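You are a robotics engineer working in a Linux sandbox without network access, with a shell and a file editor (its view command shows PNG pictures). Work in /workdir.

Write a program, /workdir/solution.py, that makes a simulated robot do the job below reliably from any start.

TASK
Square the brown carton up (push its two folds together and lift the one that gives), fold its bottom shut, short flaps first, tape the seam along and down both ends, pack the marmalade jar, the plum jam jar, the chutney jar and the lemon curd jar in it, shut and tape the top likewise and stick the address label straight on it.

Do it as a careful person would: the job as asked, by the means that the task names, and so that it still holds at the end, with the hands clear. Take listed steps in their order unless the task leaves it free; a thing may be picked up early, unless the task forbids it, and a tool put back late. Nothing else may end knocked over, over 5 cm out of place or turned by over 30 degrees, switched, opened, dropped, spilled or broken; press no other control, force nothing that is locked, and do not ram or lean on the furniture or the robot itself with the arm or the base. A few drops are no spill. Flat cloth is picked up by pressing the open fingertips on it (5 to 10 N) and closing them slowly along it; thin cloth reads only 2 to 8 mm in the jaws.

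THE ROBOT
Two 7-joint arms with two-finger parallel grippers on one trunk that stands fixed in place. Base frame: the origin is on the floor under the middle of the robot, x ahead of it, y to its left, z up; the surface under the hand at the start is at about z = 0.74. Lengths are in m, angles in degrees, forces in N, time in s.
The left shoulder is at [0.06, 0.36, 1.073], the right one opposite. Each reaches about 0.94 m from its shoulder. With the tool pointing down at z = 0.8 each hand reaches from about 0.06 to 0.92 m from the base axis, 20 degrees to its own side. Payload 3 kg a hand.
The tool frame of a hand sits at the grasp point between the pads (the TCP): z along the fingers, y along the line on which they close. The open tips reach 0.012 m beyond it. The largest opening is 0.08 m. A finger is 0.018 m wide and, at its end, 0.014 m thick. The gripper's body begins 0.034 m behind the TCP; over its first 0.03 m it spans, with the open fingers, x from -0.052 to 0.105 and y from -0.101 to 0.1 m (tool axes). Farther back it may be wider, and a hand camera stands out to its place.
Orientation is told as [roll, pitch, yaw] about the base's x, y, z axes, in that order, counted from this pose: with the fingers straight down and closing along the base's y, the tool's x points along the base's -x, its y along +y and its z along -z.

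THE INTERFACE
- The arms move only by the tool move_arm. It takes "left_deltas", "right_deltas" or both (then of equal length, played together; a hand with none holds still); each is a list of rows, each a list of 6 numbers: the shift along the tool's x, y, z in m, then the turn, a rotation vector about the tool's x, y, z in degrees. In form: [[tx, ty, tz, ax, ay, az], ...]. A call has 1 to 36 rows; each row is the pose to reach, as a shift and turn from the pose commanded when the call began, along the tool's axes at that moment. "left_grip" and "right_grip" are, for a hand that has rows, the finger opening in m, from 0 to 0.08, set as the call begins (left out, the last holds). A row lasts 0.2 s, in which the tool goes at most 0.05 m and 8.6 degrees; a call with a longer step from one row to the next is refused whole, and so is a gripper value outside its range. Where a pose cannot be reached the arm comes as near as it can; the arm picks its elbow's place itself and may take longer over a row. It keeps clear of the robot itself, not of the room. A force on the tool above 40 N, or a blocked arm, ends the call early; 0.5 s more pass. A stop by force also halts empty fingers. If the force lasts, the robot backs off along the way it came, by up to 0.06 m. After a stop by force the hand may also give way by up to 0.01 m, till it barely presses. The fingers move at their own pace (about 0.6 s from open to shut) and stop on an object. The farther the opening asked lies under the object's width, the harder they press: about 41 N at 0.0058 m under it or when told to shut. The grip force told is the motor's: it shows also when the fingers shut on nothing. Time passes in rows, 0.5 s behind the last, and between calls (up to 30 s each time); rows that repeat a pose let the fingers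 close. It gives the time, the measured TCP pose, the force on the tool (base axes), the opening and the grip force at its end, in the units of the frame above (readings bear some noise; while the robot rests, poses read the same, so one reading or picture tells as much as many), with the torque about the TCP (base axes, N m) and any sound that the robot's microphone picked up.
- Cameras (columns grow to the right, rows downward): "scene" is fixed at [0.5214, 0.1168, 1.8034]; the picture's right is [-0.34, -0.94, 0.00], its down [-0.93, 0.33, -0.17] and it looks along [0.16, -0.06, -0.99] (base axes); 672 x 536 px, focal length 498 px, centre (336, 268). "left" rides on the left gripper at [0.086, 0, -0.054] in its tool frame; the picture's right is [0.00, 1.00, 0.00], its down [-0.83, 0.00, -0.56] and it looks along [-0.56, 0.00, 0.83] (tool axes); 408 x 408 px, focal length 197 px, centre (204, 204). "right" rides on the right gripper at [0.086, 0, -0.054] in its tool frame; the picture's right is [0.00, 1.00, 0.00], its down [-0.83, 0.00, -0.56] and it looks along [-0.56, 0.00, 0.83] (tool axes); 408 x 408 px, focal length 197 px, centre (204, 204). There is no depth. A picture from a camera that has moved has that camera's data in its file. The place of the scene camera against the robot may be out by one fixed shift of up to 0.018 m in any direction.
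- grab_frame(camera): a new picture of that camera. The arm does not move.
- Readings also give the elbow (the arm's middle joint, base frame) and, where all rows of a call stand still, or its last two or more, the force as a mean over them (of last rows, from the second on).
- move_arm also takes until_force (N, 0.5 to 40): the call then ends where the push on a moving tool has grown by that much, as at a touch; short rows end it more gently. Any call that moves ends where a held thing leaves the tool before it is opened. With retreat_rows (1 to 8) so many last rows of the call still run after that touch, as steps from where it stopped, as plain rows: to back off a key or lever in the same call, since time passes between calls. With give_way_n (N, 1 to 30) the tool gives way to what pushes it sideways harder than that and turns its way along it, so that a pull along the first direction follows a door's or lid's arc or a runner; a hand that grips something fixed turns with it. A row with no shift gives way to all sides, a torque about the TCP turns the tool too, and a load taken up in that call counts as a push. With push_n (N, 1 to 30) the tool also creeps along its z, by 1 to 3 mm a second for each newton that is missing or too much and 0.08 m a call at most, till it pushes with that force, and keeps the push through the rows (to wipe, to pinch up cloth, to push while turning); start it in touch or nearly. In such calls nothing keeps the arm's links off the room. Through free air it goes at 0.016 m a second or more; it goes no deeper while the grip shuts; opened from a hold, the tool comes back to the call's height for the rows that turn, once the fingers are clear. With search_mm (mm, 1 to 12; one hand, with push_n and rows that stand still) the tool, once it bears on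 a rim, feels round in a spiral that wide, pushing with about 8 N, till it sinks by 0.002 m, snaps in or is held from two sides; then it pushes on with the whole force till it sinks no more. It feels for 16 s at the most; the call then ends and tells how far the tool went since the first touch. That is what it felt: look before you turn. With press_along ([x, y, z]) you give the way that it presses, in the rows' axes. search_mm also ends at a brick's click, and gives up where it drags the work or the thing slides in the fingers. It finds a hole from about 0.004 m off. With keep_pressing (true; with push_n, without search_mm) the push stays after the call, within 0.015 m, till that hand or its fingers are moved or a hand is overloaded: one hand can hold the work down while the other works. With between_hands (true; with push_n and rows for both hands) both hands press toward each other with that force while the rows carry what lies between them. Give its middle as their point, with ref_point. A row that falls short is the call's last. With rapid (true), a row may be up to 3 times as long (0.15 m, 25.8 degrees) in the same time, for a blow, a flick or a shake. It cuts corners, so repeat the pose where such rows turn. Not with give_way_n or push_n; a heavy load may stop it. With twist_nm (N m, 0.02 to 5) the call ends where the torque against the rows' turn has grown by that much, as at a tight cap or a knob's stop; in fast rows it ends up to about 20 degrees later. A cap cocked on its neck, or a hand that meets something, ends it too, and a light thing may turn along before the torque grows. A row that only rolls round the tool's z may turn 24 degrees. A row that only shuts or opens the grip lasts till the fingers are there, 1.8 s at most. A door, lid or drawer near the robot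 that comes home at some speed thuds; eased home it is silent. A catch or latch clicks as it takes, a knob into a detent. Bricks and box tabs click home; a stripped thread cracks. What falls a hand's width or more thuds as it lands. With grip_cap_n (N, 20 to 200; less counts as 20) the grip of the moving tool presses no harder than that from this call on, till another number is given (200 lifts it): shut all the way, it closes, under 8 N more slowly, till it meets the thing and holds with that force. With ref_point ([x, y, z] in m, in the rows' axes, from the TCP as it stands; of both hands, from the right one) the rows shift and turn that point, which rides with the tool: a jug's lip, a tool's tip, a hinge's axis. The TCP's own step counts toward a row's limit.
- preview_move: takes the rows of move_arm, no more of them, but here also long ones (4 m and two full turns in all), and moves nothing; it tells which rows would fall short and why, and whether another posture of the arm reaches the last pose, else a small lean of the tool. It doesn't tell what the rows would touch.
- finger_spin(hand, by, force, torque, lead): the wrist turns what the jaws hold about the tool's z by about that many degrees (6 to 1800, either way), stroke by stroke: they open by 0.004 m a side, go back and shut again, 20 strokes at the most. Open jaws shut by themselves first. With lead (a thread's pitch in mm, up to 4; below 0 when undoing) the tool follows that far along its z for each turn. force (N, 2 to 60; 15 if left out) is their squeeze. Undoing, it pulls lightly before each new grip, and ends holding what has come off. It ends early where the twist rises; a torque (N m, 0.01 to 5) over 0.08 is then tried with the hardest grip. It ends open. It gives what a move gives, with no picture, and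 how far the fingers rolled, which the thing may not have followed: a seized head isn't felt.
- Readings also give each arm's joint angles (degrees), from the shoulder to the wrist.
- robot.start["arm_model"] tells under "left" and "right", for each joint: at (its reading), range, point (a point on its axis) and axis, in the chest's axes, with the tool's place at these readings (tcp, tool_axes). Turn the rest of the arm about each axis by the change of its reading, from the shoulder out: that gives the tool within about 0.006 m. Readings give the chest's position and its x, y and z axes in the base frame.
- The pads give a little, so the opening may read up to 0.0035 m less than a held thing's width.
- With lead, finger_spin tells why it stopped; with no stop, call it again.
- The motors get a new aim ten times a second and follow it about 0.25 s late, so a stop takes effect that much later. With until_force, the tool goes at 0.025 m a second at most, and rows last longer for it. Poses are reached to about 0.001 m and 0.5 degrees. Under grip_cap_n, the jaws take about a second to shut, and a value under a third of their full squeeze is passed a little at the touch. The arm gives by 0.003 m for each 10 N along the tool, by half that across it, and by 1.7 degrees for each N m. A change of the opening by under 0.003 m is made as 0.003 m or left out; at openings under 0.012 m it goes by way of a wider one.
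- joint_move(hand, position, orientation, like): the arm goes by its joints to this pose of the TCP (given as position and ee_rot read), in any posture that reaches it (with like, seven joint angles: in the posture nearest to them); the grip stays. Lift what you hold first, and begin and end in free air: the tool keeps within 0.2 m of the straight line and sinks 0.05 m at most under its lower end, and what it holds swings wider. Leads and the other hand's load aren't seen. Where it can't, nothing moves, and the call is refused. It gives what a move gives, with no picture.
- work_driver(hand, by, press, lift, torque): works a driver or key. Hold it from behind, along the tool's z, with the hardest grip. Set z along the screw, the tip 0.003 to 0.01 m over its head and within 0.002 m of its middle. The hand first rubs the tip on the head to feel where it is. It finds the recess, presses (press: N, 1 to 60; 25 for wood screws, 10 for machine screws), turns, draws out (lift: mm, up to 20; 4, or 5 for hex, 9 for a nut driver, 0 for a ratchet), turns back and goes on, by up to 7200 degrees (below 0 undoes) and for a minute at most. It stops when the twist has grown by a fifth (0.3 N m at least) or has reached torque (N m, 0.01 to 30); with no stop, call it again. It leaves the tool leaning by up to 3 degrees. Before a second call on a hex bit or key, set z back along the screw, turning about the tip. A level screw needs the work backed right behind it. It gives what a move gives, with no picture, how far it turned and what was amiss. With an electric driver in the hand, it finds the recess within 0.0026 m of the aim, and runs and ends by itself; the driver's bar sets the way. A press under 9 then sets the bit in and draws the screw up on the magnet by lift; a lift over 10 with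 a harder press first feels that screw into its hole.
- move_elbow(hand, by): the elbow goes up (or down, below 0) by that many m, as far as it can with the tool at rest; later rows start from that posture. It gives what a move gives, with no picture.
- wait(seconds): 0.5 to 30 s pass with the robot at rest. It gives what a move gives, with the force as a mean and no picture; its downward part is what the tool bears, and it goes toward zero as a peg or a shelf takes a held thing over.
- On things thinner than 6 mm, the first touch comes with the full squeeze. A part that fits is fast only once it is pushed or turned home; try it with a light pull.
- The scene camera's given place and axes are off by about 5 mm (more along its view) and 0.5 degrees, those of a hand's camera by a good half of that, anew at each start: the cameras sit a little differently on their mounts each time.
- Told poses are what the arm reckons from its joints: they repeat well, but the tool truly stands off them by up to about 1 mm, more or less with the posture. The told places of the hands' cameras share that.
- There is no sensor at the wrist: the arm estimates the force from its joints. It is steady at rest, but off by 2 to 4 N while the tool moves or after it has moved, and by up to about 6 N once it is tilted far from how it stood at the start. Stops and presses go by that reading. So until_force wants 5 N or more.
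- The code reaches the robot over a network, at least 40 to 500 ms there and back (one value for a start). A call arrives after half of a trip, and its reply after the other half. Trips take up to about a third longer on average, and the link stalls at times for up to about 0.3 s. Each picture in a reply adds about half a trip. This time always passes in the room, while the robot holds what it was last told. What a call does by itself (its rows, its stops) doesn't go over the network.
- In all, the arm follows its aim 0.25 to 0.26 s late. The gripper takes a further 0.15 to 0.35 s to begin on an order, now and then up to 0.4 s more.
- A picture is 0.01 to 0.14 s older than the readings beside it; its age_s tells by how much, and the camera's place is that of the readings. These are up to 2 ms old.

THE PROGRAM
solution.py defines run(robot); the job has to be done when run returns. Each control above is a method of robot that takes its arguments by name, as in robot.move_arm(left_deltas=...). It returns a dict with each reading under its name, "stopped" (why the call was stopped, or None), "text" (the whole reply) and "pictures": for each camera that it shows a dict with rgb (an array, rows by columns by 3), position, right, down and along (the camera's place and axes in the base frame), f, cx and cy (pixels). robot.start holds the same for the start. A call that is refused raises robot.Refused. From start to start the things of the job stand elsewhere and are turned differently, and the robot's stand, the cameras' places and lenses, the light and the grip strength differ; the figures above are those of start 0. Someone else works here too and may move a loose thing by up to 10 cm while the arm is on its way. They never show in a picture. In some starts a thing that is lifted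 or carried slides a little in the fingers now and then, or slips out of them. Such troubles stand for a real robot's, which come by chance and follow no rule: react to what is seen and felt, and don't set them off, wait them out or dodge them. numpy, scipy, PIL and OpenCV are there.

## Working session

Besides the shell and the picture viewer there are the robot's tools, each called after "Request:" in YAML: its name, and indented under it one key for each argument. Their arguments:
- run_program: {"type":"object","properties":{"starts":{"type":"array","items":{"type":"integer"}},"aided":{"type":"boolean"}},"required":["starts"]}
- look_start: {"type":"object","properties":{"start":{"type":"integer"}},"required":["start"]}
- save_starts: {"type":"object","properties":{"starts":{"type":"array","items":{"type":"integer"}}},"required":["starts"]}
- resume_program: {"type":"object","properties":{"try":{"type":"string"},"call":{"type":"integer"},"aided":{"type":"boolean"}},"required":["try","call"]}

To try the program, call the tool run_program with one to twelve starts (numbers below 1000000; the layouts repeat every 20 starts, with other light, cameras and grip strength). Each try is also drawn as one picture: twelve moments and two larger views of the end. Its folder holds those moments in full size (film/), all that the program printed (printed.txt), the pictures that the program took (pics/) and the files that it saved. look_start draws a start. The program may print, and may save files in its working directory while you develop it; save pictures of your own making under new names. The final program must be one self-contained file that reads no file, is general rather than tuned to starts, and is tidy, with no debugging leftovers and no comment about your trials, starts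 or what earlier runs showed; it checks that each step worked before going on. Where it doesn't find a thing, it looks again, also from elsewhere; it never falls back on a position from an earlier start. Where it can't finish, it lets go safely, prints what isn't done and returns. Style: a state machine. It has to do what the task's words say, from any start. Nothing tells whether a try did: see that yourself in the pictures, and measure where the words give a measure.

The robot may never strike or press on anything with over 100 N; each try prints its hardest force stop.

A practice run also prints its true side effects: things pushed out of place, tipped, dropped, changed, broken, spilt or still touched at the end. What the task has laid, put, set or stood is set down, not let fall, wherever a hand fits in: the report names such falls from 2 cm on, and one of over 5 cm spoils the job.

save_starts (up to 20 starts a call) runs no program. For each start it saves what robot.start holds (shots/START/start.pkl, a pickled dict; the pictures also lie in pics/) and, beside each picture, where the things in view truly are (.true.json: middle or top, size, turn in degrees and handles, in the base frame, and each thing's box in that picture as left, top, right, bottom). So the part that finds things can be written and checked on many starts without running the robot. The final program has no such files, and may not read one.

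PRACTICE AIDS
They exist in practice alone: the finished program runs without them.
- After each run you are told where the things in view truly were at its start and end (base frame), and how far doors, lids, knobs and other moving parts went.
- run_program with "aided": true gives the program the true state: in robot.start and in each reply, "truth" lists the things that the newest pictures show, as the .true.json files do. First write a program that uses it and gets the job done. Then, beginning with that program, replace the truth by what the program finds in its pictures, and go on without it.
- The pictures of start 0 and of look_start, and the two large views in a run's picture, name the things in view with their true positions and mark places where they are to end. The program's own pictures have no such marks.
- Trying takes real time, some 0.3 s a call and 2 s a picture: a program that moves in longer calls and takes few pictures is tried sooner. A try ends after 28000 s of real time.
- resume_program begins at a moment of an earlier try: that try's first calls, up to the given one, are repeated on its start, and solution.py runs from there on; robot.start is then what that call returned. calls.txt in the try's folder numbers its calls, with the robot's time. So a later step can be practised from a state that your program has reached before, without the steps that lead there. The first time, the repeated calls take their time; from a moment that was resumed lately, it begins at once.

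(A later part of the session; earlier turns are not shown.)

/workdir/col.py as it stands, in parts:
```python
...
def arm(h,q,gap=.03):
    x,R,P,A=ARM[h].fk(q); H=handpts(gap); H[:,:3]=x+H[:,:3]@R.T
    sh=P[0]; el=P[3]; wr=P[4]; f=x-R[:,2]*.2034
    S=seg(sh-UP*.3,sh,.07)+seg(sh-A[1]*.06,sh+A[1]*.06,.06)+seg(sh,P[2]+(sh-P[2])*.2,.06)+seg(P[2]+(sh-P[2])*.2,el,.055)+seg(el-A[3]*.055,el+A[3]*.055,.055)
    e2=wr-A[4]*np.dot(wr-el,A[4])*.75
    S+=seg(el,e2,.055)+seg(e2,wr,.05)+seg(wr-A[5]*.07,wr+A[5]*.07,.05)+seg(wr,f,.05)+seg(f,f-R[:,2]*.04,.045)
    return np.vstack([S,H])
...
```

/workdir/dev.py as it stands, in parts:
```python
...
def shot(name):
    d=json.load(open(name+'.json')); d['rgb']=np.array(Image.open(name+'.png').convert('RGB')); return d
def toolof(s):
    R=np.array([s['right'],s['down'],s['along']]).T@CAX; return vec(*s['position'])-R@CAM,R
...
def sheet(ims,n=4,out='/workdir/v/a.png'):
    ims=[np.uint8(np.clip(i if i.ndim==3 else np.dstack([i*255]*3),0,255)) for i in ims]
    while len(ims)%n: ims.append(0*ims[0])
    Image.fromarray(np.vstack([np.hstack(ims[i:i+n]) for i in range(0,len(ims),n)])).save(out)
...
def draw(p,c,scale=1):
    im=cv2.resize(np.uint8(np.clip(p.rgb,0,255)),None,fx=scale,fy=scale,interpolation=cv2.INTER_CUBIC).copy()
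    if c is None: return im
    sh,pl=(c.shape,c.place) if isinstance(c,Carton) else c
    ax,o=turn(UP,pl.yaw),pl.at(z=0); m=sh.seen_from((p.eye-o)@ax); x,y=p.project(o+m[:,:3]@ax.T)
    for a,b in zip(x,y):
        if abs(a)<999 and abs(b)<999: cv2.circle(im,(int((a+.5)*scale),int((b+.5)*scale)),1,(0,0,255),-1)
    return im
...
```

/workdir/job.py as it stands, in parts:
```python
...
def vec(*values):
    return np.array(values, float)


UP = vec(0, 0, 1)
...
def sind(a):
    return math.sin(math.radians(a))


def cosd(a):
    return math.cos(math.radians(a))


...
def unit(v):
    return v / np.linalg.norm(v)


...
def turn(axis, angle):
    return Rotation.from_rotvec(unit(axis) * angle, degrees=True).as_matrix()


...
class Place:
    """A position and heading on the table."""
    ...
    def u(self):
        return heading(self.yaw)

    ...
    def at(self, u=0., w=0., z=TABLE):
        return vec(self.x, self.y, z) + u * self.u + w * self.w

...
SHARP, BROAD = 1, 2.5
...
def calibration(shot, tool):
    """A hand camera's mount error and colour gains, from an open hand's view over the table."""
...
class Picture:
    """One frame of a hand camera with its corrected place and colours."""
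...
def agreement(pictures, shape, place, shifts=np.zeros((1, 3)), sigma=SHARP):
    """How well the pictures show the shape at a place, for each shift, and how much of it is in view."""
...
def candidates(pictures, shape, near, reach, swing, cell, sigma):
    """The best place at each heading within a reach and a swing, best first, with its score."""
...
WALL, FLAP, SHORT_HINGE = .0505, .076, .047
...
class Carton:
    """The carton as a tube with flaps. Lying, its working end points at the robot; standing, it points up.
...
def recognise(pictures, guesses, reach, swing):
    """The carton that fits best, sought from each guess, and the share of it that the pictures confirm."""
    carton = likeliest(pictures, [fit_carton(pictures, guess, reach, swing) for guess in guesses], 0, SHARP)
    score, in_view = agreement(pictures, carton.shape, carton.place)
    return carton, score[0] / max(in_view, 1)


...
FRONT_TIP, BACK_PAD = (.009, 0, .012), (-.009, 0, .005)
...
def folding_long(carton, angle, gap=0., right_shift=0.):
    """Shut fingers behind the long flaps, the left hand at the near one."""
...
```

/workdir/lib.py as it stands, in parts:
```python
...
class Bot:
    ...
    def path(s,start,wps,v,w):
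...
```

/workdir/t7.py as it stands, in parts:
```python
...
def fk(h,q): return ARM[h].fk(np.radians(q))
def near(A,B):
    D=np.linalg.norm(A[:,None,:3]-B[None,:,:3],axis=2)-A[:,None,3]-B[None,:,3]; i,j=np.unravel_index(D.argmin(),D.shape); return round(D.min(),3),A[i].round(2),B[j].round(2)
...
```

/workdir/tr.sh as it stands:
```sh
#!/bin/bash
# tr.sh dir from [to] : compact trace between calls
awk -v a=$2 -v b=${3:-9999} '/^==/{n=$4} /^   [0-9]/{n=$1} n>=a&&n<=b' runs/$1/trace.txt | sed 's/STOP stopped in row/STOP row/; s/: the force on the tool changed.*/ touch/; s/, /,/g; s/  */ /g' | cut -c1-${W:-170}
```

View /workdir/v/a.png

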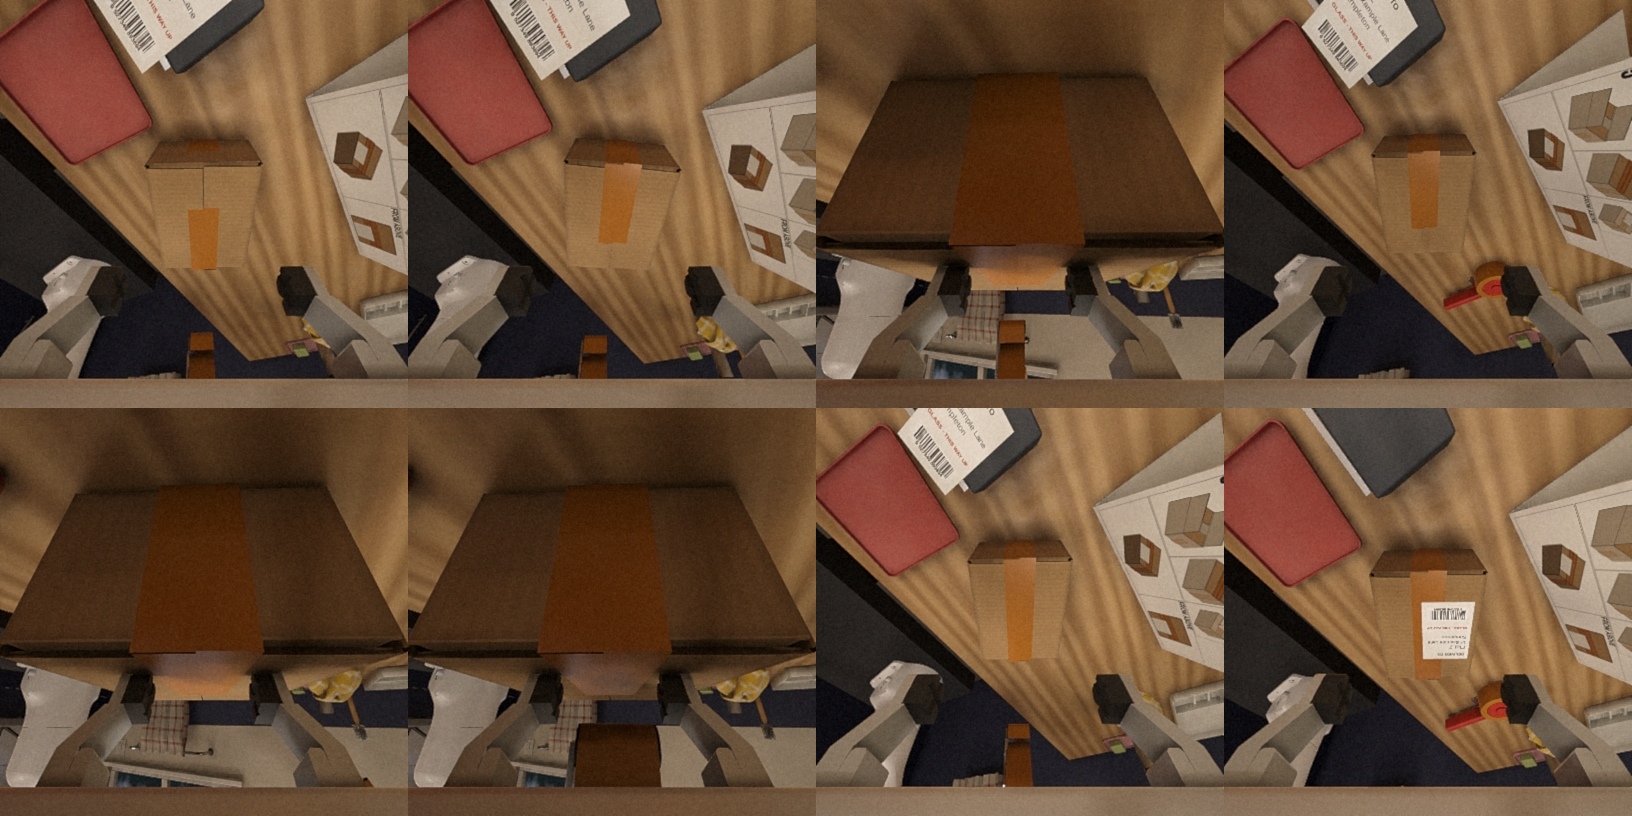

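```bash
cd /workdir; cat > t14.py <<'E'
from dev import *
import sys,os
def PP(d,name,gap,cal={}):
    f='/workdir/runs/%s/pics/%s'%(d,name); h=name.split('_')[1]
    if (d,h) not in cal:
        first=[x for x in sorted(glob.glob('/workdir/runs/%s/pics/*_%s.json'%(d,h))) if '000_' not in x][0][:-5]
        s=shot(first); cal[d,h]=calibration(s,toolof(s))
    s=shot(f); return Picture(s,toolof(s),gap,*cal[d,h])
def guess_from_straddle(d,name):
    p,R=toolof(shot('/workdir/runs/%s/pics/%s'%(d,name))); u=unit(R[:,2]*(1,1,0)); yaw=math.degrees(math.atan2(u[1],u[0]))
    tip=p+R@vec(*FRONT_TIP); c=tip+.078*u; return Carton(Place(c[0],c[1],yaw),True,p[2]<.89,90,(90,90,90,90))
if __name__=='__main__':
  for d in sorted(glob.glob('/workdir/runs/075*')):
    d=os.path.basename(d); last=-9
    for f in sorted(glob.glob('/workdir/runs/%s/pics/*_left.json'%d)):
        name=os.path.basename(f)[:-5]; p,R=toolof(shot(f[:-5])); n=int(name[:3])
        if abs(R[2,2]+cosd(28))<.03 and p[2]<.95:
            if n-last>6:
                c=guess_from_straddle(d,name); pic=PP(d,name,.055); o=[]
                for reach,swing in((.024,6),(.03,14)):
                    pl,sc=candidates([pic],c.shape,c.place,reach,swing,.0015,BROAD)[0]
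                    e=(pl.at()-c.place.at())@turn(UP,c.place.yaw)
                    o.append('du %5.1f dw %5.1f dyaw %5.1f q %.2f'%(e[0]*1e3,e[1]*1e3,pl.yaw-c.place.yaw,sc/agreement([pic],c.shape,pl)[1]))
                print(d[-3:],name,'top' if c.sealed else 'bot',' | '.join(o))
            last=n
E
python3 t14.py
```

```text
200 093_left bot du   0.5 dw  -3.3 dyaw  -1.0 q 0.44 | du   0.5 dw  -3.3 dyaw  -1.0 q 0.44
200 164_left bot du  -0.1 dw  -4.7 dyaw  -1.0 q 0.40 | du  -0.1 dw  -4.7 dyaw  -1.0 q 0.40
200 342_left top du  -2.8 dw   1.8 dyaw  -4.9 q 0.51 | du  -2.8 dw   1.8 dyaw  -4.9 q 0.51
200 384_left top du   0.0 dw   0.0 dyaw   0.0 q 0.35 | du   0.0 dw   0.0 dyaw   0.0 q 0.35
200 423_left top du  -0.6 dw   1.4 dyaw   0.0 q 0.35 | du  -0.6 dw   1.4 dyaw   0.0 q 0.35
203 092_left bot du  -0.8 dw  -4.2 dyaw  -4.0 q 0.39 | du  -0.8 dw  -4.2 dyaw  -4.0 q 0.39
203 128_left bot du   0.5 dw  -4.7 dyaw  -2.0 q 0.42 | du   0.5 dw  -4.7 dyaw  -2.0 q 0.42
203 306_left top du   2.8 dw  -5.3 dyaw  -3.0 q 0.51 | du   2.8 dw  -5.3 dyaw  -3.0 q 0.51
203 349_left top du  -0.7 dw   1.3 dyaw   2.0 q 0.39 | du  -0.7 dw   1.3 dyaw   2.0 q 0.39
207 106_left bot du   0.8 dw  -6.7 dyaw  -4.0 q 0.47 | du   0.8 dw  -6.7 dyaw  -4.0 q 0.47
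207 142_left bot du   1.5 dw  -6.0 dyaw  -3.0 q 0.52 | du   1.5 dw  -6.0 dyaw  -3.0 q 0.52
207 330_left top du  -6.6 dw  -3.5 dyaw  -3.0 q 0.51 | du  -6.6 dw  -3.5 dyaw  -3.0 q 0.51
207 380_left top du   0.7 dw  -1.3 dyaw   2.0 q 0.46 | du   0.7 dw  -1.3 dyaw   2.0 q 0.46
207 410_left top du   0.8 dw  -1.3 dyaw  -3.0 q 0.36 | du   0.8 dw  -1.3 dyaw  -3.0 q 0.36
210 092_left bot du  -1.2 dw  -6.2 dyaw  -4.0 q 0.42 | du  -1.2 dw  -6.2 dyaw  -4.0 q 0.42
210 129_left bot du   1.3 dw  -6.0 dyaw  -4.0 q 0.43 | du   1.3 dw  -6.0 dyaw  -4.0 q 0.43
210 339_left top du   1.9 dw  -4.1 dyaw  -2.0 q 0.46 | du   1.9 dw  -4.1 dyaw  -2.0 q 0.46
210 381_left top du   1.3 dw   0.7 dyaw   2.0 q 0.37 | du   1.3 dw   0.7 dyaw   2.0 q 0.37
211 113_left bot du   1.1 dw  -4.6 dyaw  -2.0 q 0.41 | du   1.1 dw  -4.6 dyaw  -2.0 q 0.41
211 146_left bot du   2.7 dw  -2.0 dyaw   0.0 q 0.37 | du   2.7 dw  -2.0 dyaw   0.0 q 0.37
211 353_left top du  -4.6 dw  -4.2 dyaw  -1.0 q 0.49 | du  -4.6 dw  -4.2 dyaw  -1.0 q 0.49
211 395_left top du   1.3 dw   0.7 dyaw   1.0 q 0.38 | du   1.3 dw   0.7 dyaw   1.0 q 0.38
212 110_left bot du  -0.3 dw  -5.4 dyaw  -4.0 q 0.46 | du  -0.3 dw  -5.4 dyaw  -4.0 q 0.46
212 146_left bot du   0.4 dw  -4.7 dyaw  -4.0 q 0.45 | du   0.4 dw  -4.7 dyaw  -4.0 q 0.45
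212 336_left top du   4.3 dw  -4.5 dyaw  -3.0 q 0.46 | du   4.3 dw  -4.5 dyaw  -3.0 q 0.46
212 369_left top du  -0.5 dw   3.3 dyaw   2.0 q 0.39 | du  -0.5 dw   3.3 dyaw   2.0 q 0.39
213 132_left bot du  -0.6 dw  -7.5 dyaw  -4.9 q 0.38 | du  -0.6 dw  -7.5 dyaw  -4.9 q 0.38
213 165_left bot du  -0.1 dw  -3.4 dyaw  -2.0 q 0.34 | du  -0.1 dw  -3.4 dyaw  -2.0 q 0.34
215 093_left bot du   2.3 dw  -3.9 dyaw  -2.0 q 0.34 | du   2.3 dw  -3.9 dyaw  -2.0 q 0.34
215 130_left bot du   1.9 dw  -4.1 dyaw  -1.0 q 0.36 | du   1.9 dw  -4.1 dyaw  -1.0 q 0.36
215 359_left top du  -2.8 dw   1.8 dyaw   0.0 q 0.42 | du  -2.8 dw   1.8 dyaw   0.0 q 0.42
215 391_left top du   1.2 dw   0.9 dyaw   0.0 q 0.33 | du   1.2 dw   0.9 dyaw   0.0 q 0.33
216 091_left bot du  -1.3 dw  -6.2 dyaw  -3.0 q 0.42 | du  -1.3 dw  -6.2 dyaw  -3.0 q 0.42
216 128_left bot du   0.7 dw  -4.7 dyaw  -2.0 q 0.39 | du   0.7 dw  -4.7 dyaw  -2.0 q 0.39
216 327_left top du   3.2 dw  -3.5 dyaw  -2.0 q 0.49 | du   3.2 dw  -3.5 dyaw  -2.0 q 0.49
216 360_left top du   0.0 dw   0.0 dyaw   1.0 q 0.36 | du   0.0 dw   0.0 dyaw   1.0 q 0.36
217 090_left bot du  -1.1 dw  -4.1 dyaw  -3.0 q 0.33 | du  -1.1 dw  -4.1 dyaw  -3.0 q 0.33
217 124_left bot du  -1.0 dw  -5.3 dyaw  -3.0 q 0.31 | du  -1.0 dw  -5.3 dyaw  -3.0 q 0.31
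217 316_left top du  -9.4 dw  -4.7 dyaw   2.0 q 0.37 | du  -9.4 dw  -4.7 dyaw   2.0 q 0.37
217 367_left top du   0.0 dw   0.0 dyaw   0.0 q 0.34 | du   0.0 dw   0.0 dyaw   0.0 q 0.34
217 398_left top du  -2.0 dw   0.6 dyaw  -2.0 q 0.29 | du  -2.0 dw   0.6 dyaw  -2.0 q 0.29
217 431_left top du  -0.7 dw   1.3 dyaw   2.0 q 0.27 | du  -0.7 dw   1.3 dyaw   2.0 q 0.27
```

```bash
cd /workdir; W=190 ./tr.sh 067_start23 256 300 | grep -v "^ *true" | cut -c1-170
```

```text
 256 t634.9 m R [0.507,-0.588,1.07] F[-1.9,-1.0,-2.2] g0.0220 q[19,-11,-44,128,-9,60,-30] 
== lay_tape call 256 t635
 . held (0.4702 -0.2288 -117.1) standing sealed skew 90 flaps [24,24,90,90] [0.465,-0.2305,0.843]
 258 t639.8 m R [0.387,-0.391,1.088] F[2.7,-5.9,-3.8] g0.0220 q[20,3,-42,122,24,122,-19] 
 259 t641.2 m R [0.441,-0.285,1.058] F[0.5,-6.4,-4.8] g0.0220 q[30,11,-40,119,38,117,-13] 
 . band [-0.002 0.8535] 0.0s
 261 t643.8 m R [0.442,-0.284,1.046] F[-1.7,-5.4,-7.5] g0.0220 q[30,12,-39,119,38,116,-15] 
 262 t645.6 m R [0.442,-0.285,1.037] F[2.1,-5.8,-4.9] g0.0220 q[29,13,-39,119,38,116,-16] STOP row 5 (right hand) touch
 263 t649.9 m R [0.388,-0.387,1.035] F[0.4,-2.9,-2.2] g0.0220 q[22,9,-44,124,25,117,-24] heard: rip,snap 
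 264 t654.4 m R [0.326,-0.509,0.913] F[2.2,-6.1,-5.3] g0.0220 q[-3,36,-37,119,21,120,-88] 
 265 t656.2 m R [0.329,-0.503,0.913] F[0.9,-7.0,-4.9] g0.0220 q[-2,36,-36,119,22,120,-87] heard: rip STOP row 5 (right hand) touch
 266 t659.5 m R [0.332,-0.501,0.866] F[-3.3,-12.1,-2.5] g0.0223 q[-4,42,-34,117,24,116,-88] heard: rip,snap,rip 
 267 t662.5 m R [0.305,-0.551,1.078] F[2.1,-3.7,-4.3] g0.0223 q[15,9,-56,119,4,126,-42] heard: snap 
 268 t664.6 m L [0.506,-0.161,0.93] F[-1.3,0.5,-2.0] g0.0600 q[-12,62,71,100,-41,48,-51] 
== inspect call 268 t665
 269 t666.5 m L [0.525,-0.122,1.033] F[1.6,-1.5,-1.7] g0.0800 q[-5,45,69,90,-43,76,-47] 
 . recognise (0.4658 -0.2292 -120.4) standing sealed skew 90 flaps [90,87,96,53] q0.168
== return_gun call 270 t666
 271 t671.0 m R [0.507,-0.588,1.04] F[-0.9,-1.2,-6.6] g0.0223 q[20,-8,-46,130,-7,56,-31] 
 272 t672.6 m R [0.508,-0.587,0.88] F[-1.2,-1.7,-3.0] g0.0223 q[20,16,-46,136,21,34,-51] 
 273 t675.3 m R [0.509,-0.586,0.78] F[1.1,1.1,-3.5] g0.0220 q[8,30,-29,134,39,24,-64] 
 274 t677.3 m R [0.508,-0.587,0.774] F[1.1,-0.4,-1.5] g0.0220 q[7,31,-28,133,40,23,-65] STOP row 6 (right hand) touch
 275 t679.6 m R [0.508,-0.587,0.774] F[-0.4,-0.8,0.3] g0.0600 q[7,31,-29,133,39,24,-64] 
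 276 t681.4 m R [0.51,-0.588,0.968] F[-0.5,0.1,-1.2] g0.0600 q[23,1,-50,134,1,46,-38] 
 277 t683.1 m R [0.484,-0.551,1.1] F[-2.1,0.7,-0.5] g0.0600 q[22,-21,-42,131,-15,66,-12] 
 278 t684.7 j R [0.481,-0.55,1.1] F[-0.5,-1.1,0.4] g0.0600 q[3,-18,-26,132,-8,65,-17] 
== inspect call 278 t685
 279 t687.2 m L [0.526,-0.126,1.033] F[1.1,0.7,-0.8] g0.0800 q[-4,45,69,88,-43,76,-50] R [0.403,-0.333,1.033] F[-1.4,-1.8,1.6] g0.0800 q[20,-36,-16,157,-11,58,-46] 
 . recognise (0.4668 -0.2282 -120.8) standing sealed skew 90 flaps [90,90,105,98] q0.168
== shut_top call 281 t687
 282 t693.8 m L [0.424,-0.202,0.976] F[0.8,-0.8,-0.7] g0.0000 q[21,23,37,116,-85,27,95] R [0.505,-0.251,0.963] F[-0.4,-1.8,0.2] g0.0800 q[47,0,-37,134,13,60,-148] 
 283 t695.5 m L [0.424,-0.203,0.86] F[0.3,0.4,0.9] g0.0000 q[26,37,33,112,-106,30,111] STOP row 3 (left hand): the force on the tool passed its limit at 45 N (the reading
 SETBACK stopped in row 3 (left hand): the force on the tool passed its limit at 45 N (the readings are from after the stop); the commanded pose is now the measured one
== recover call 283 t696
 284 t696.7 m R [0.505,-0.251,0.963] F[-0.6,-2.0,-0.1] g0.0800 q[47,0,-37,134,13,60,-148] 
 285 t698.2 m R [0.512,-0.256,0.992] F[0.2,-2.1,-1.4] g0.0800 q[46,-2,-37,131,11,64,-146] 
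 286 t699.6 m R [0.512,-0.256,1.06] F[0.7,-2.1,-1.1] g0.0800 q[45,-8,-35,126,7,73,-142] 
 287 t701.1 m L [0.424,-0.203,0.86] F[1.7,1.0,2.7] g0.0119 q[26,37,33,112,-106,30,111] 
 288 t702.9 m L [0.406,-0.193,0.882] F[1.9,-0.7,-1.3] g0.0119 q[25,32,35,116,-103,30,111] 
 289 t705.0 m L [0.407,-0.193,1.059] F[0.1,0.4,0.4] g0.0119 q[16,11,44,120,-65,27,79] 
 290 t709.9 m L [0.451,0.15,1.1] F[1.7,-2.6,-1.6] g0.0119 q[9,-20,18,135,7,65,22] R [0.48,-0.55,1.1] F[0.1,-1.5,1.7] g0.0800 q[6,-18,-28,132,-10,65,-16] 
 291 t711.0 j R [0.48,-0.55,1.1] F[0.0,-1.3,1.0] g0.0800 q[4,-18,-26,132,-9,65,-17] 
== inspect call 291 t711
 292 t715.4 m L [0.529,-0.125,1.073] F[1.4,0.5,-0.5] g0.0800 q[23,25,28,87,-12,71,-68] R [0.405,-0.332,1.074] F[-0.7,1.1,1.3] g0.0800 q[21,-38,-15,153,-10,64,-46] 
 . recognise (0.4658 -0.2296 -120.7) standing sealed skew 90 flaps [90,89,101,90] q0.170
== shut_top call 294 t715
 295 t722.3 m L [0.424,-0.205,0.976] F[0.4,0.2,0.6] g0.0000 q[70,19,-16,117,-65,14,86] R [0.505,-0.253,0.963] F[-0.9,-2.9,1.3] g0.0800 q[48,0,-38,134,13,60,-148] 
 296 t723.8 m L [0.424,-0.205,0.86] F[2.3,0.0,10.3] g0.0000 q[74,35,-22,110,-90,7,117] 
 297 t726.6 m L [0.425,-0.205,0.892] F[1.3,-1.6,-1.1] g0.0000 q[72,30,-20,112,-84,8,108] 
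 298 t727.7 m R [0.505,-0.253,0.944] F[1.9,0.2,-0.1] g0.0800 q[48,3,-38,134,15,58,-150] 
 299 t729.7 m R [0.486,-0.293,0.859] F[-3.7,-2.5,6.3] g0.0000 q[36,26,-37,123,34,80,-173] 
 300 t731.8 m R [0.484,-0.292,0.892] F[-0.5,-1.1,-1.3] g0.0000 q[38,22,-39,123,31,82,-170] 
```

```bash
cd /workdir; ls runs/075_start211/pics | grep png | tr '\n' ' ' | cut -c700-; echo; python3 - <<'E'
from t14 import *
d='075_start217'; ims=[]
for name in('316_left','320_left'):
    c=guess_from_straddle(d,'316_left'); pic=PP(d,name,.055); pl,sc=candidates([pic],c.shape,c.place,.03,14,.0015,BROAD)[0]
    ims.append(draw(pic,replace(c,place=pl)))
d='075_start211'
L=[os.path.basename(f)[:-4] for f in sorted(glob.glob('/workdir/runs/%s/pics/*.png'%d))]; i=L.index('353_left'); print(L[i-6:i+1])
ims+=[PP(d,n,.08).rgb for n in L[i-5:i+1]]
sheet(ims)
E
sed -n '255,300p' runs/075_start211/calls.txt | awk '{printf "%s:%s%s ",$1,$2,substr($4,1,1)}'
```

```text
83_left.png 299_left.png 300_right.png 302_left.png 303_right.png 312_left.png 313_right.png 328_left.png 329_right.png 347_right.png 353_left.png 357_left.png 359_left.png 369_left.png 380_left.png 389_left.png 395_left.png 399_left.png 409_left.png 419_left.png 420_right.png 424_left.png 431_right.png 453_left.png 454_right.png 

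['303_right', '312_left', '313_right', '328_left', '329_right', '347_right', '353_left']
255:573.2m 256:575.5j 257:579.4m 258:579.5g 259:579.7g 260:582.2m 261:582.4g 262:582.7g 263:587.5m 264:589.6m 265:591.4m 266:595.3m 267:597.9m 268:599.3m 269:602.3m 270:602.5g 271:602.7g 272:608.2m 273:609.4m 274:611.3m 275:612.6m 276:613.6m 277:615.1m 278:617.3m 279:618.7m 280:620.0m 281:621.6m 282:626.3m 283:627.3j 284:631.3m 285:631.5g 286:631.8g 287:638.4m 288:639.6m 289:641.5m 290:644.5m 291:646.2m 292:647.9m 293:651.2m 294:652.8m 295:654.3m 296:656.1m 297:659.6m 298:661.9m 299:663.3m 300:664.9m 
```

View /workdir/v/a.png

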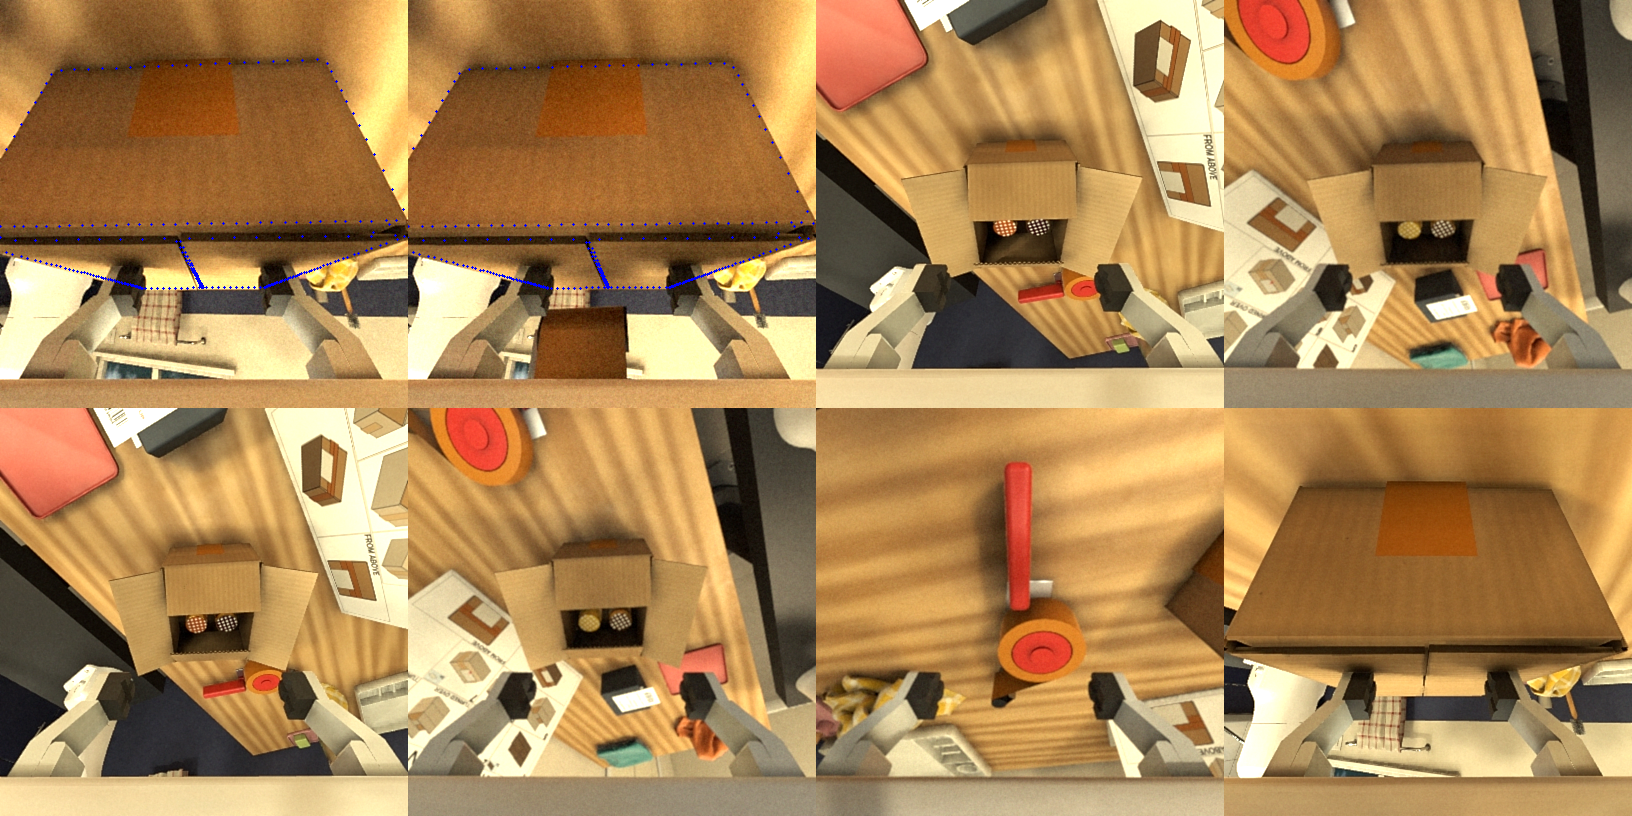

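```bash
cd /workdir; cat > solution.py <<'E'
def run(robot):
    print(robot.start['text'])
    for c in ('scene','left','right'): robot.grab_frame(camera=c)
E
cat col.py | head -40
```

```text
from kin import *
def seg(a,b,r,n=None):
    n=n or max(2,int(np.linalg.norm(b-a)/0.03)+1); return [np.r_[a+(b-a)*t,r] for t in np.linspace(0,1,n)]
def handpts(gap=0.03):
    S=[]
    for z in(-.055,-.085): S+=seg(V(0,-.08,z),V(0,.08,z),.024)
    S+=seg(V(.03,0,-.09),V(.09,0,-.07),.012)+[V(.091,0,-.065,.022),V(-.04,0,-.062,.02)]
    for s in(-1,1): S+=seg(V(0,s*(gap/2+.008),.003),V(0,s*(gap/2+.014),-.03),.01,4)
    S+=seg(V(0,0,-.13),V(0,0,-.2),.046)
    return np.array(S)
def arm(h,q,gap=.03):
    x,R,P,A=ARM[h].fk(q); H=handpts(gap); H[:,:3]=x+H[:,:3]@R.T
    sh=P[0]; el=P[3]; wr=P[4]; f=x-R[:,2]*.2034
    S=seg(sh-UP*.3,sh,.07)+seg(sh-A[1]*.06,sh+A[1]*.06,.06)+seg(sh,P[2]+(sh-P[2])*.2,.06)+seg(P[2]+(sh-P[2])*.2,el,.055)+seg(el-A[3]*.055,el+A[3]*.055,.055)
    e2=wr-A[4]*np.dot(wr-el,A[4])*.75
    S+=seg(el,e2,.055)+seg(e2,wr,.05)+seg(wr-A[5]*.07,wr+A[5]*.07,.05)+seg(wr,f,.05)+seg(f,f-R[:,2]*.04,.045)
    return np.vstack([S,H])
GUN=np.array(seg(V(-.14,-.0165,0),V(-.03,-.0165,0),.015)+[V(.038+.033*cosd(a),.009+.033*sind(a),z,.021) for a in range(0,360,45) for z in(-.01,.01)]+seg(V(.142,-.05,-.016),V(.142,-.05,.016),.012,3)+seg(V(-.03,-.03,-.02),V(.13,-.045,-.02),.01))
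def dist(A,B):
    D=np.linalg.norm(A[:,None,:3]-B[None,:,:3],axis=2)-A[:,None,3]-B[None,:,3]; return D.min()
GRIP=V(-.055,-.0165,0); RG=Rot.from_euler('y',-33,degrees=True).as_matrix()@rpy()
def gtool(r,t,phi): G=gunR(t,phi); return r+G@(GRIP-ROLLER),G@RG
def gpts(r,t,phi): G=gunR(t,phi); S=GUN.copy(); S[:,:3]=r+(S[:,:3]-ROLLER)@G.T; return S
def stroke(c,u,f0=125,f1=30):
    return [(c+u*a+UP*z,f) for a,z,f in((-.119,-.045,f0),(-.119,.012,f0-10),(-.08,.014,100),(0,.014,85),(.06,.014,65),(.119,.014,f1+10),(.119,-.045,f1))]
```

Request:
resume_program:
  try: "075_start211"
  call: 275

```text
start 211: the program ran to its end; ended at 613 s after 3 calls; force stops 1, the hardest at 49 N; side effects: parcel left top is still touched; parcel back top is still touched; parcel right top is still touched; parcel front top is still touched; picture: runs/076_start211/film.png
truly, at the start (base frame, m): marmalade jar middle [0.348, 0.088, 0.771], turned -19.0 degrees; brown carton inside top [0.378, -0.33, 0.818], turned 2.0 degrees; plum jam jar middle [0.429, 0.078, 0.771], turned -10.0 degrees; chutney jar middle [0.358, 0.169, 0.771], turned -1.0 degrees; lemon curd jar middle [0.44, 0.159, 0.771], turned 8.0 degrees; address label middle [0.563, 0.066, 0.815], turned -97.0 degrees; brown carton back wall middle [0.526, -0.279, 0.751], turned to 178.0 degrees (shut 90.0, open 0.0); brown carton back bottom flap middle [0.53, -0.368, 0.751], turned to 0.0 degrees (shut 90.0, open 0.0); brown carton back top flap middle [0.522, -0.191, 0.751], turned to 0.0 degrees (shut 90.0, open 0.0); label feeder middle [0.588, 0.063, 0.777], turned -97.0 degrees; carton leaflet middle [0.807, -0.222, 0.873], turned -85.0 degrees; brown carton front bottom flap middle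 [0.38, -0.374, 0.742], turned to 0.0 degrees (shut 90.0, open 0.0); red tape gun middle [0.452, -0.537, 0.769], turned -14.0 degrees; brown carton left wall middle [0.346, -0.287, 0.748], turned to 2.0 degrees (shut 90.0, open 0.0); brown carton left bottom flap middle [0.35, -0.372, 0.748], turned to 0.0 degrees (shut 90.0, open 0.0); brown carton front top flap middle [0.373, -0.197, 0.742], turned to 0.0 degrees (shut 90.0, open 0.0)
truly, at the end (base frame, m): brown carton middle [0.414, -0.204, 0.792], turned 61.0 degrees; marmalade jar middle [0.437, -0.26, 0.774], turned -19.0 degrees; brown carton inside top [0.481, -0.242, 0.748], turned 61.0 degrees; plum jam jar middle [0.494, -0.289, 0.774], turned -10.0 degrees; chutney jar middle [0.475, -0.185, 0.774], turned 0.0 degrees; lemon curd jar middle [0.533, -0.215, 0.774], turned 8.0 degrees; address label middle [0.563, 0.066, 0.815], turned -97.0 degrees; brown carton front top flap middle [0.384, -0.187, 0.861], turned to -62.5 degrees (shut 90.0, open 0.0); brown carton back wall middle [0.551, -0.274, 0.792], turned to 92.6 degrees (shut 90.0, open 0.0); brown carton back top flap middle [0.583, -0.292, 0.851], turned to -77.9 degrees (shut 90.0, open 0.0); brown carton right top flap middle [0.519, -0.177, 0.825], turned to 112.0 degrees (shut 90.0, open 0.0); brown carton left top flap middle [0.446, -0.3, 0.825], turned to 111.1 degrees (shut 90.0, open 0.0); brown carton back bottom flap middle [0.517, -0.255, 0.742], turned to 90.2 degrees (shut 90.0, open 0.0); brown carton right wall middle [0.535, -0.146, 0.792], turned to 87.4 degrees (shut 90.0, open 0.0); brown carton front bottom flap middle [0.447, -0.223, 0.742], turned to 90.2 degrees (shut 90.0, open 0.0); brown carton left wall middle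 [0.43, -0.332, 0.792], turned to 87.4 degrees (shut 90.0, open 0.0)
truly, parts that move: brown carton back wall turns from 90 (shut) to 0 (open) degrees: 178 at the start, 77.2 to 178 on the way, 92.6 at the end; brown carton back bottom flap turns from 90 (shut) to 0 (open) degrees: 0 at the start, -12.3 to 90.5 on the way, 90.2 at the end; brown carton back top flap turns from 90 (shut) to 0 (open) degrees: 0 at the start, -128.7 to 5.5 on the way, -77.9 at the end; brown carton front bottom flap turns from 90 (shut) to 0 (open) degrees: 0 at the start, -0.7 to 90.5 on the way, 90.2 at the end; brown carton left wall turns from 90 (shut) to 0 (open) degrees: 2 at the start, 2 to 102.8 on the way, 87.4 at the end; brown carton left bottom flap turns from 90 (shut) to 0 (open) degrees: 0 at the start, 0 to 158.1 on the way, 89.9 at the end; brown carton front top flap turns from 90 (shut) to 0 (open) degrees: 0 at the start, -130.6 to 3.1 on the way, -62.5 at the end; brown carton left top flap turns from 90 (shut) to 0 (open) degrees: 0 at the start, -131.5 to 118.6 on the way, 111.1 at the end
t: 612.6
left_position: [0.3525, -0.1626, 0.8898]
left_ee_rot: [0.4, -29.4, -30.3]
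left_ft_force: [-7.4, 6.7, 7.3]
left_ft_torque: [0.03, 0.2, 0.02]
left_finger_gap: 0.0011
left_grasp_force: 0.0
left_joint angles: [57.8, 19.6, 0.5, 126.9, -63.0, 15.6, 86.9]
left_elbow: [0.157, 0.2041, 1.343]
right_position: [0.526, -0.259, 0.8333]
right_ee_rot: [-0.2, -15.8, 150.2]
right_ft_force: [3.1, -2.2, 4.6]
right_ft_torque: [0.17, 0.0, 0.12]
right_finger_gap: 0.0792
right_grasp_force: 0.0
right_joint angles: [42.5, 21.4, -32.0, 131.7, 30.5, 46.6, -163.4]
right_elbow: [0.2232, -0.2701, 1.342]
left joints allow a turn about the tool's z of: [300.0, -130.0]
chest position: [0.0, -0.0, 1.0731]
chest axes: [[1.0, 0.0, 0.0], [0.0, 1.0, 0.0001], [0.0, -0.0001, 1.0]]
stops so far: 1, the hardest at 49 N
stopped in row 4 (left hand): the force on the tool passed its limit at 49 N (the readings are from after the stop); the commanded pose is now the measured one
```

```bash
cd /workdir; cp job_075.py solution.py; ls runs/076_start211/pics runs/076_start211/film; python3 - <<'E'
from t7 import *
ql,qr=[57.8, 19.6, 0.5, 126.9, -63.0, 15.6, 86.9],[42.5, 21.4, -32.0, 131.7, 30.5, 46.6, -163.4]
for h,q in(('left',ql),('right',qr)): x,R,Pp,A=fk(h,q); print(h,x.round(3),'elbow',Pp[3].round(2),'wrist',Pp[4].round(2))
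print(near(arm('left',np.radians(ql),0),arm('right',np.radians(qr),.08)))
from dev import *
fs=sorted(glob.glob('runs/076_start211/pics/*.png'))[-3:]; print(fs)
sheet([cv2.resize(np.array(Image.open(f).convert('RGB')),(640,560)) for f in fs],3)
E
```

```text
runs/076_start211/film:
00_0s.png
01_39s.png
02_67s.png
03_99s.png
04_134s.png
05_172s.png
06_217s.png
07_273s.png
08_341s.png
09_426s.png
10_526s.png
11_613s.png

runs/076_start211/pics:
319_scene.json
319_scene.png
320_left.json
320_left.png
321_right.json
321_right.png
left [ 0.352 -0.163  0.89 ] elbow [0.16 0.2  1.34] wrist [ 0.3  -0.04  1.07]
right [ 0.526 -0.259  0.833] elbow [ 0.22 -0.27  1.34] wrist [ 0.49 -0.27  1.06]
(np.float64(0.108), array([ 0.36, -0.06,  1.1 ,  0.05]), array([ 0.51, -0.2 ,  1.06,  0.05]))
['runs/076_start211/pics/319_scene.png', 'runs/076_start211/pics/320_left.png', 'runs/076_start211/pics/321_right.png']
```

View /workdir/v/a.png

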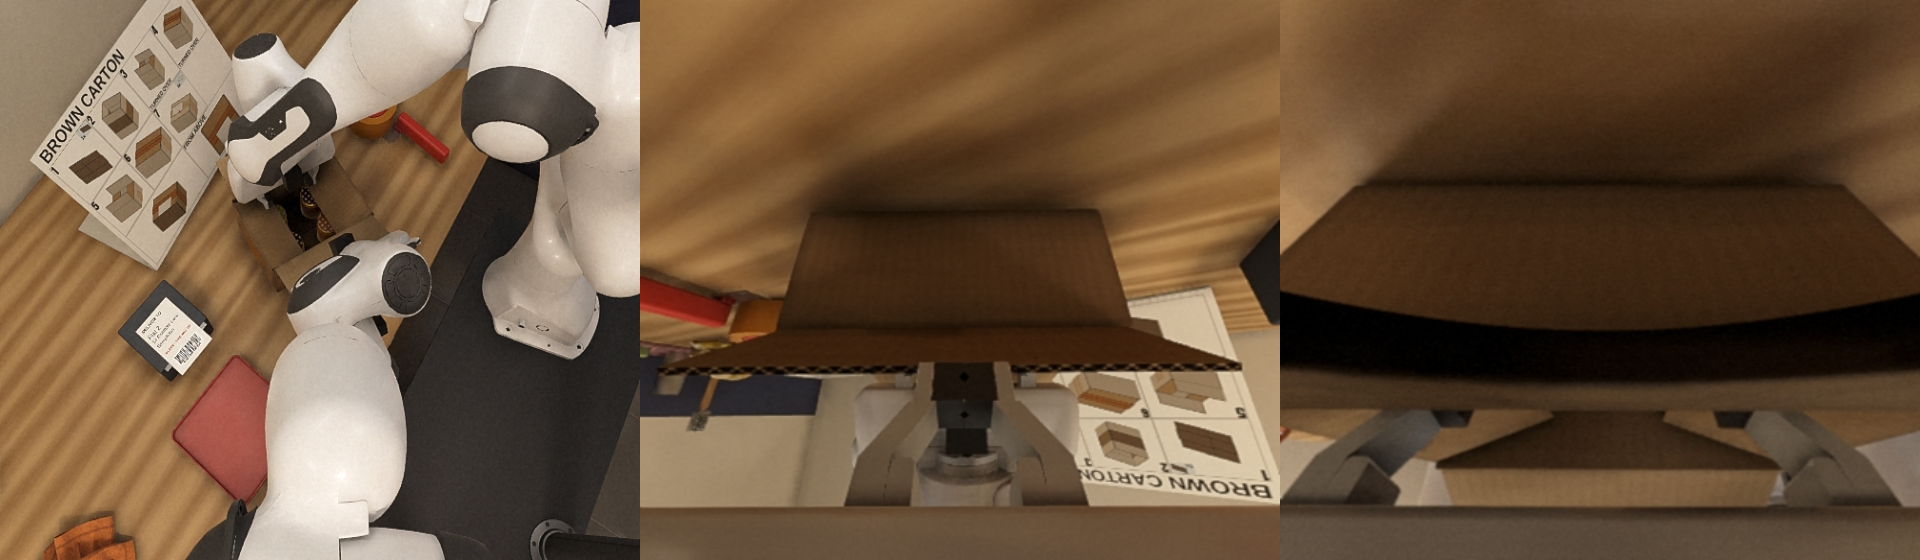

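```bash
cd /workdir; python3 - <<'E'
from t14 import *
d='075_start211'
for a,b in(('302_left','303_right'),('312_left','313_right'),('328_left','329_right')):
    ps=[PP(d,a,.08),PP(d,b,.08)]
    for fl in ((-69,-69,-69,-69),(-66,-66,54,54)):
        c,q=recognise(ps,[Carton(Place(.483,-.24,-119),True,True,90,fl)],.03,20); print(a,c.place,np.round(c.flaps),round(q,3))
c=Carton(Place(.4825,-.239,-119),True,True,90)
for a in(-70,-60,-50,-40,-30,-20,-10):
    p,R=folding_long(c,a)[0]; tip=p+R@vec(0,0,.012)
    print(a,p.round(4),'tip w,z',round((tip-c.top)@c.place.w+.075,4),round(tip[2]-c.rim,4),'edge',round(FLAP*sind(a),4),round(FLAP*cosd(a),4))
E
```

```text
302_left Place(x=np.float64(0.472), y=np.float64(-0.23059999999999997), yaw=np.float64(-119.45191898713762)) [-60. -68. -67. -69.] 0.164
302_left Place(x=np.float64(0.472), y=np.float64(-0.2304), yaw=np.float64(-119.4499137646343)) [-60. -66. -67. -69.] 0.166
312_left Place(x=np.float64(0.4738), y=np.float64(-0.22819999999999996), yaw=np.float64(-119.48496597251203)) [-57. -66.  56.  55.] 0.139
312_left Place(x=np.float64(0.474), y=np.float64(-0.22799999999999998), yaw=np.float64(-119.78152952994493)) [-55. -66.  56.  62.] 0.139
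328_left Place(x=np.float64(0.48319999999999996), y=np.float64(-0.238), yaw=np.float64(-118.70454270482021)) [-62. -63.  60.  54.] 0.146
328_left Place(x=np.float64(0.483), y=np.float64(-0.238), yaw=np.float64(-118.51154404378443)) [-61. -64.  54.  54.] 0.146
-70 [ 0.3522 -0.1668  0.8514] tip w,z -0.0679 -0.002 edge -0.0714 0.026
-60 [ 0.3571 -0.1695  0.8634] tip w,z -0.0623 0.01 edge -0.0658 0.038
-50 [ 0.3638 -0.1732  0.8742] tip w,z -0.0547 0.0208 edge -0.0582 0.0489
-40 [ 0.372  -0.1777  0.8836] tip w,z -0.0454 0.0302 edge -0.0489 0.0582
-30 [ 0.3814 -0.1829  0.8911] tip w,z -0.0343 0.0379 edge -0.038 0.0658
-20 [ 0.3886 -0.1869  0.8971] tip w,z -0.0258 0.0441 edge -0.026 0.0714
-10 [ 0.3966 -0.1914  0.9015] tip w,z -0.0163 0.0487 edge -0.0132 0.0748
```

```bash
cd /workdir; for d in 200 207; do ls runs/075_start$d/pics | grep png | sed 's/.png//' | tr '\n' ' ' | sed 's/^.*_right \(3[0-4][0-9]_left\)/\1/'; echo; done; ls runs/075_start200/pics | grep png | sed 's/.png//' | tr '\n' ' ' | cut -c150-420; for f in runs/06[457]*/trace.txt; do awk '/^==/{s=$2;n=0} s=="stand"&&/^   [0-9]/{n++; if(n==5) print FILENAME,$0}' $f; done | sed 's/runs.//; s/.trace.txt//; s/ q\[.*//' | awk '{printf "%s %s%s%s %s%s%s | ",substr($1,10),$6,$7,$8,$9,$10,$11} NR%2==0{print ""}'
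```

```text
342_left 345_left 347_left 358_left 368_left 378_left 384_left 387_left 398_left 408_left 409_right 417_right 423_left 426_left 428_left 439_left 449_left 450_right 455_left 463_right 484_left 485_right 
330_left 333_left 335_left 346_left 355_left 356_right 373_right 380_left 383_left 393_left 404_left 410_left 413_left 424_left 433_left 434_right 439_left 446_right 468_left 469_right 
ft 067_right 076_left 077_right 085_right 093_left 096_left 109_left 135_left 136_right 148_left 149_right 157_right 164_left 167_left 178_left 189_left 190_right 202_left 203_right 215_left 216_right 223_left 224_right 231_left 232_right 235_left 249_left 250_right 253_
0 [0.661,-0.124,0.99] F[-0.9,1.7,17.5] | 0 [0.683,-0.101,0.917] F[-1.1,1.7,17.5] | 
1 [0.528,-0.245,0.982] F[0.0,3.5,5.1] | 1 [0.574,-0.213,0.919] F[2.7,7.0,22.6] | 
11 [0.532,-0.244,0.99] F[-1.6,0.7,18.4] | 11 [0.552,-0.243,0.909] F[-0.9,1.1,3.1] | 
12 [0.53,-0.246,0.989] F[-3.5,-2.3,17.1] | 12 [0.573,-0.214,0.918] F[0.6,1.0,15.7] | 
2 [0.531,-0.244,0.986] F[-2.1,0.1,11.8] | 2 [0.553,-0.244,0.917] F[-0.8,1.1,16.0] | 
5 [0.532,-0.244,0.985] F[-0.9,2.6,8.5] | 5 [0.573,-0.214,0.916] F[-2.2,0.4,14.5] | 
6 [0.532,-0.244,0.99] F[0.5,2.3,18.9] | 6 [0.562,-0.234,0.914] F[-1.2,1.0,13.4] | 
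10 [0.532,-0.244,0.991] F[-1.4,0.9,19.1] | 10 [0.542,-0.218,0.909] F[-1.1,2.9,3.5] | 
14 [0.53,-0.244,0.984] F[-0.2,2.4,7.1] | 14 [0.562,-0.224,0.913] F[-1.0,0.8,8.7] | 
15 [0.531,-0.244,0.991] F[-1.5,1.2,20.9] | 16 [0.522,-0.264,0.991] F[0.6,-0.4,21.2] | 
16 [0.563,-0.234,0.918] F[0.9,-1.9,20.7] | 17 [0.521,-0.281,0.988] F[-2.8,0.2,10.1] | 
17 [0.562,-0.244,0.916] F[-1.0,1.7,17.1] | 18 [0.531,-0.246,0.992] F[1.1,-1.3,20.1] | 
18 [0.563,-0.224,0.908] F[0.9,1.3,2.7] | 19 [0.531,-0.244,0.985] F[-0.6,2.5,9.9] | 
19 [0.562,-0.224,0.914] F[-1.0,1.7,10.7] | 4 [0.52,-0.255,0.984] F[-0.5,1.4,8.5] | 
4 [0.562,-0.234,0.909] F[-0.7,0.7,4.1] | 7 [0.532,-0.244,0.993] F[0.4,0.1,19.8] | 
7 [0.565,-0.223,0.919] F[0.4,3.9,19.7] | 8 [0.53,-0.244,0.987] F[0.7,1.9,10.4] | 
8 [0.564,-0.224,0.918] F[2.4,1.4,18.3] | 9 [0.531,-0.244,0.991] F[-1.9,1.9,16.6] | 
9 [0.563,-0.224,0.918] F[-0.6,0.0,20.0] | 15 [0.531,-0.245,0.991] F[-0.6,-1.7,19.9] | 
15 [0.564,-0.224,0.917] F[-0.8,1.7,17.5] | 16 [0.52,-0.264,0.986] F[-2.0,-0.5,14.7] | 
16 [0.553,-0.239,0.917] F[-0.1,-2.5,19.0] | 17 [0.523,-0.281,0.989] F[-1.2,-1.6,14.7] | 
17 [0.562,-0.244,0.916] F[-2.7,0.5,16.4] | 20 [0.656,-0.125,0.984] F[-0.9,0.8,7.1] | 
20 [0.684,-0.1,0.917] F[0.4,2.3,18.3] | 23 [0.53,-0.244,0.989] F[0.2,2.1,13.9] | 
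23 [0.563,-0.224,0.919] F[-0.6,1.2,19.6] | 30 [0.531,-0.244,0.986] F[-1.9,4.1,11.5] | 
30 [0.542,-0.207,0.913] F[-2.6,6.1,11.2] | 31 [0.532,-0.245,0.991] F[3.3,3.0,16.2] | 
31 [0.563,-0.224,0.914] F[0.9,1.1,13.0] | 
```

```bash
cd /workdir; python3 - <<'E'
from dev import *
L=[('200',n) for n in '109_left 135_left 358_left 378_left 398_left 408_left 409_right 439_left'.split()]+[('207',n) for n in '333_left 335_left 346_left 356_right'.split()]
sheet([np.array(Image.open('runs/075_start%s/pics/%s.png'%a).convert('RGB')) for a in L])
E
```

```text
(no output)
```

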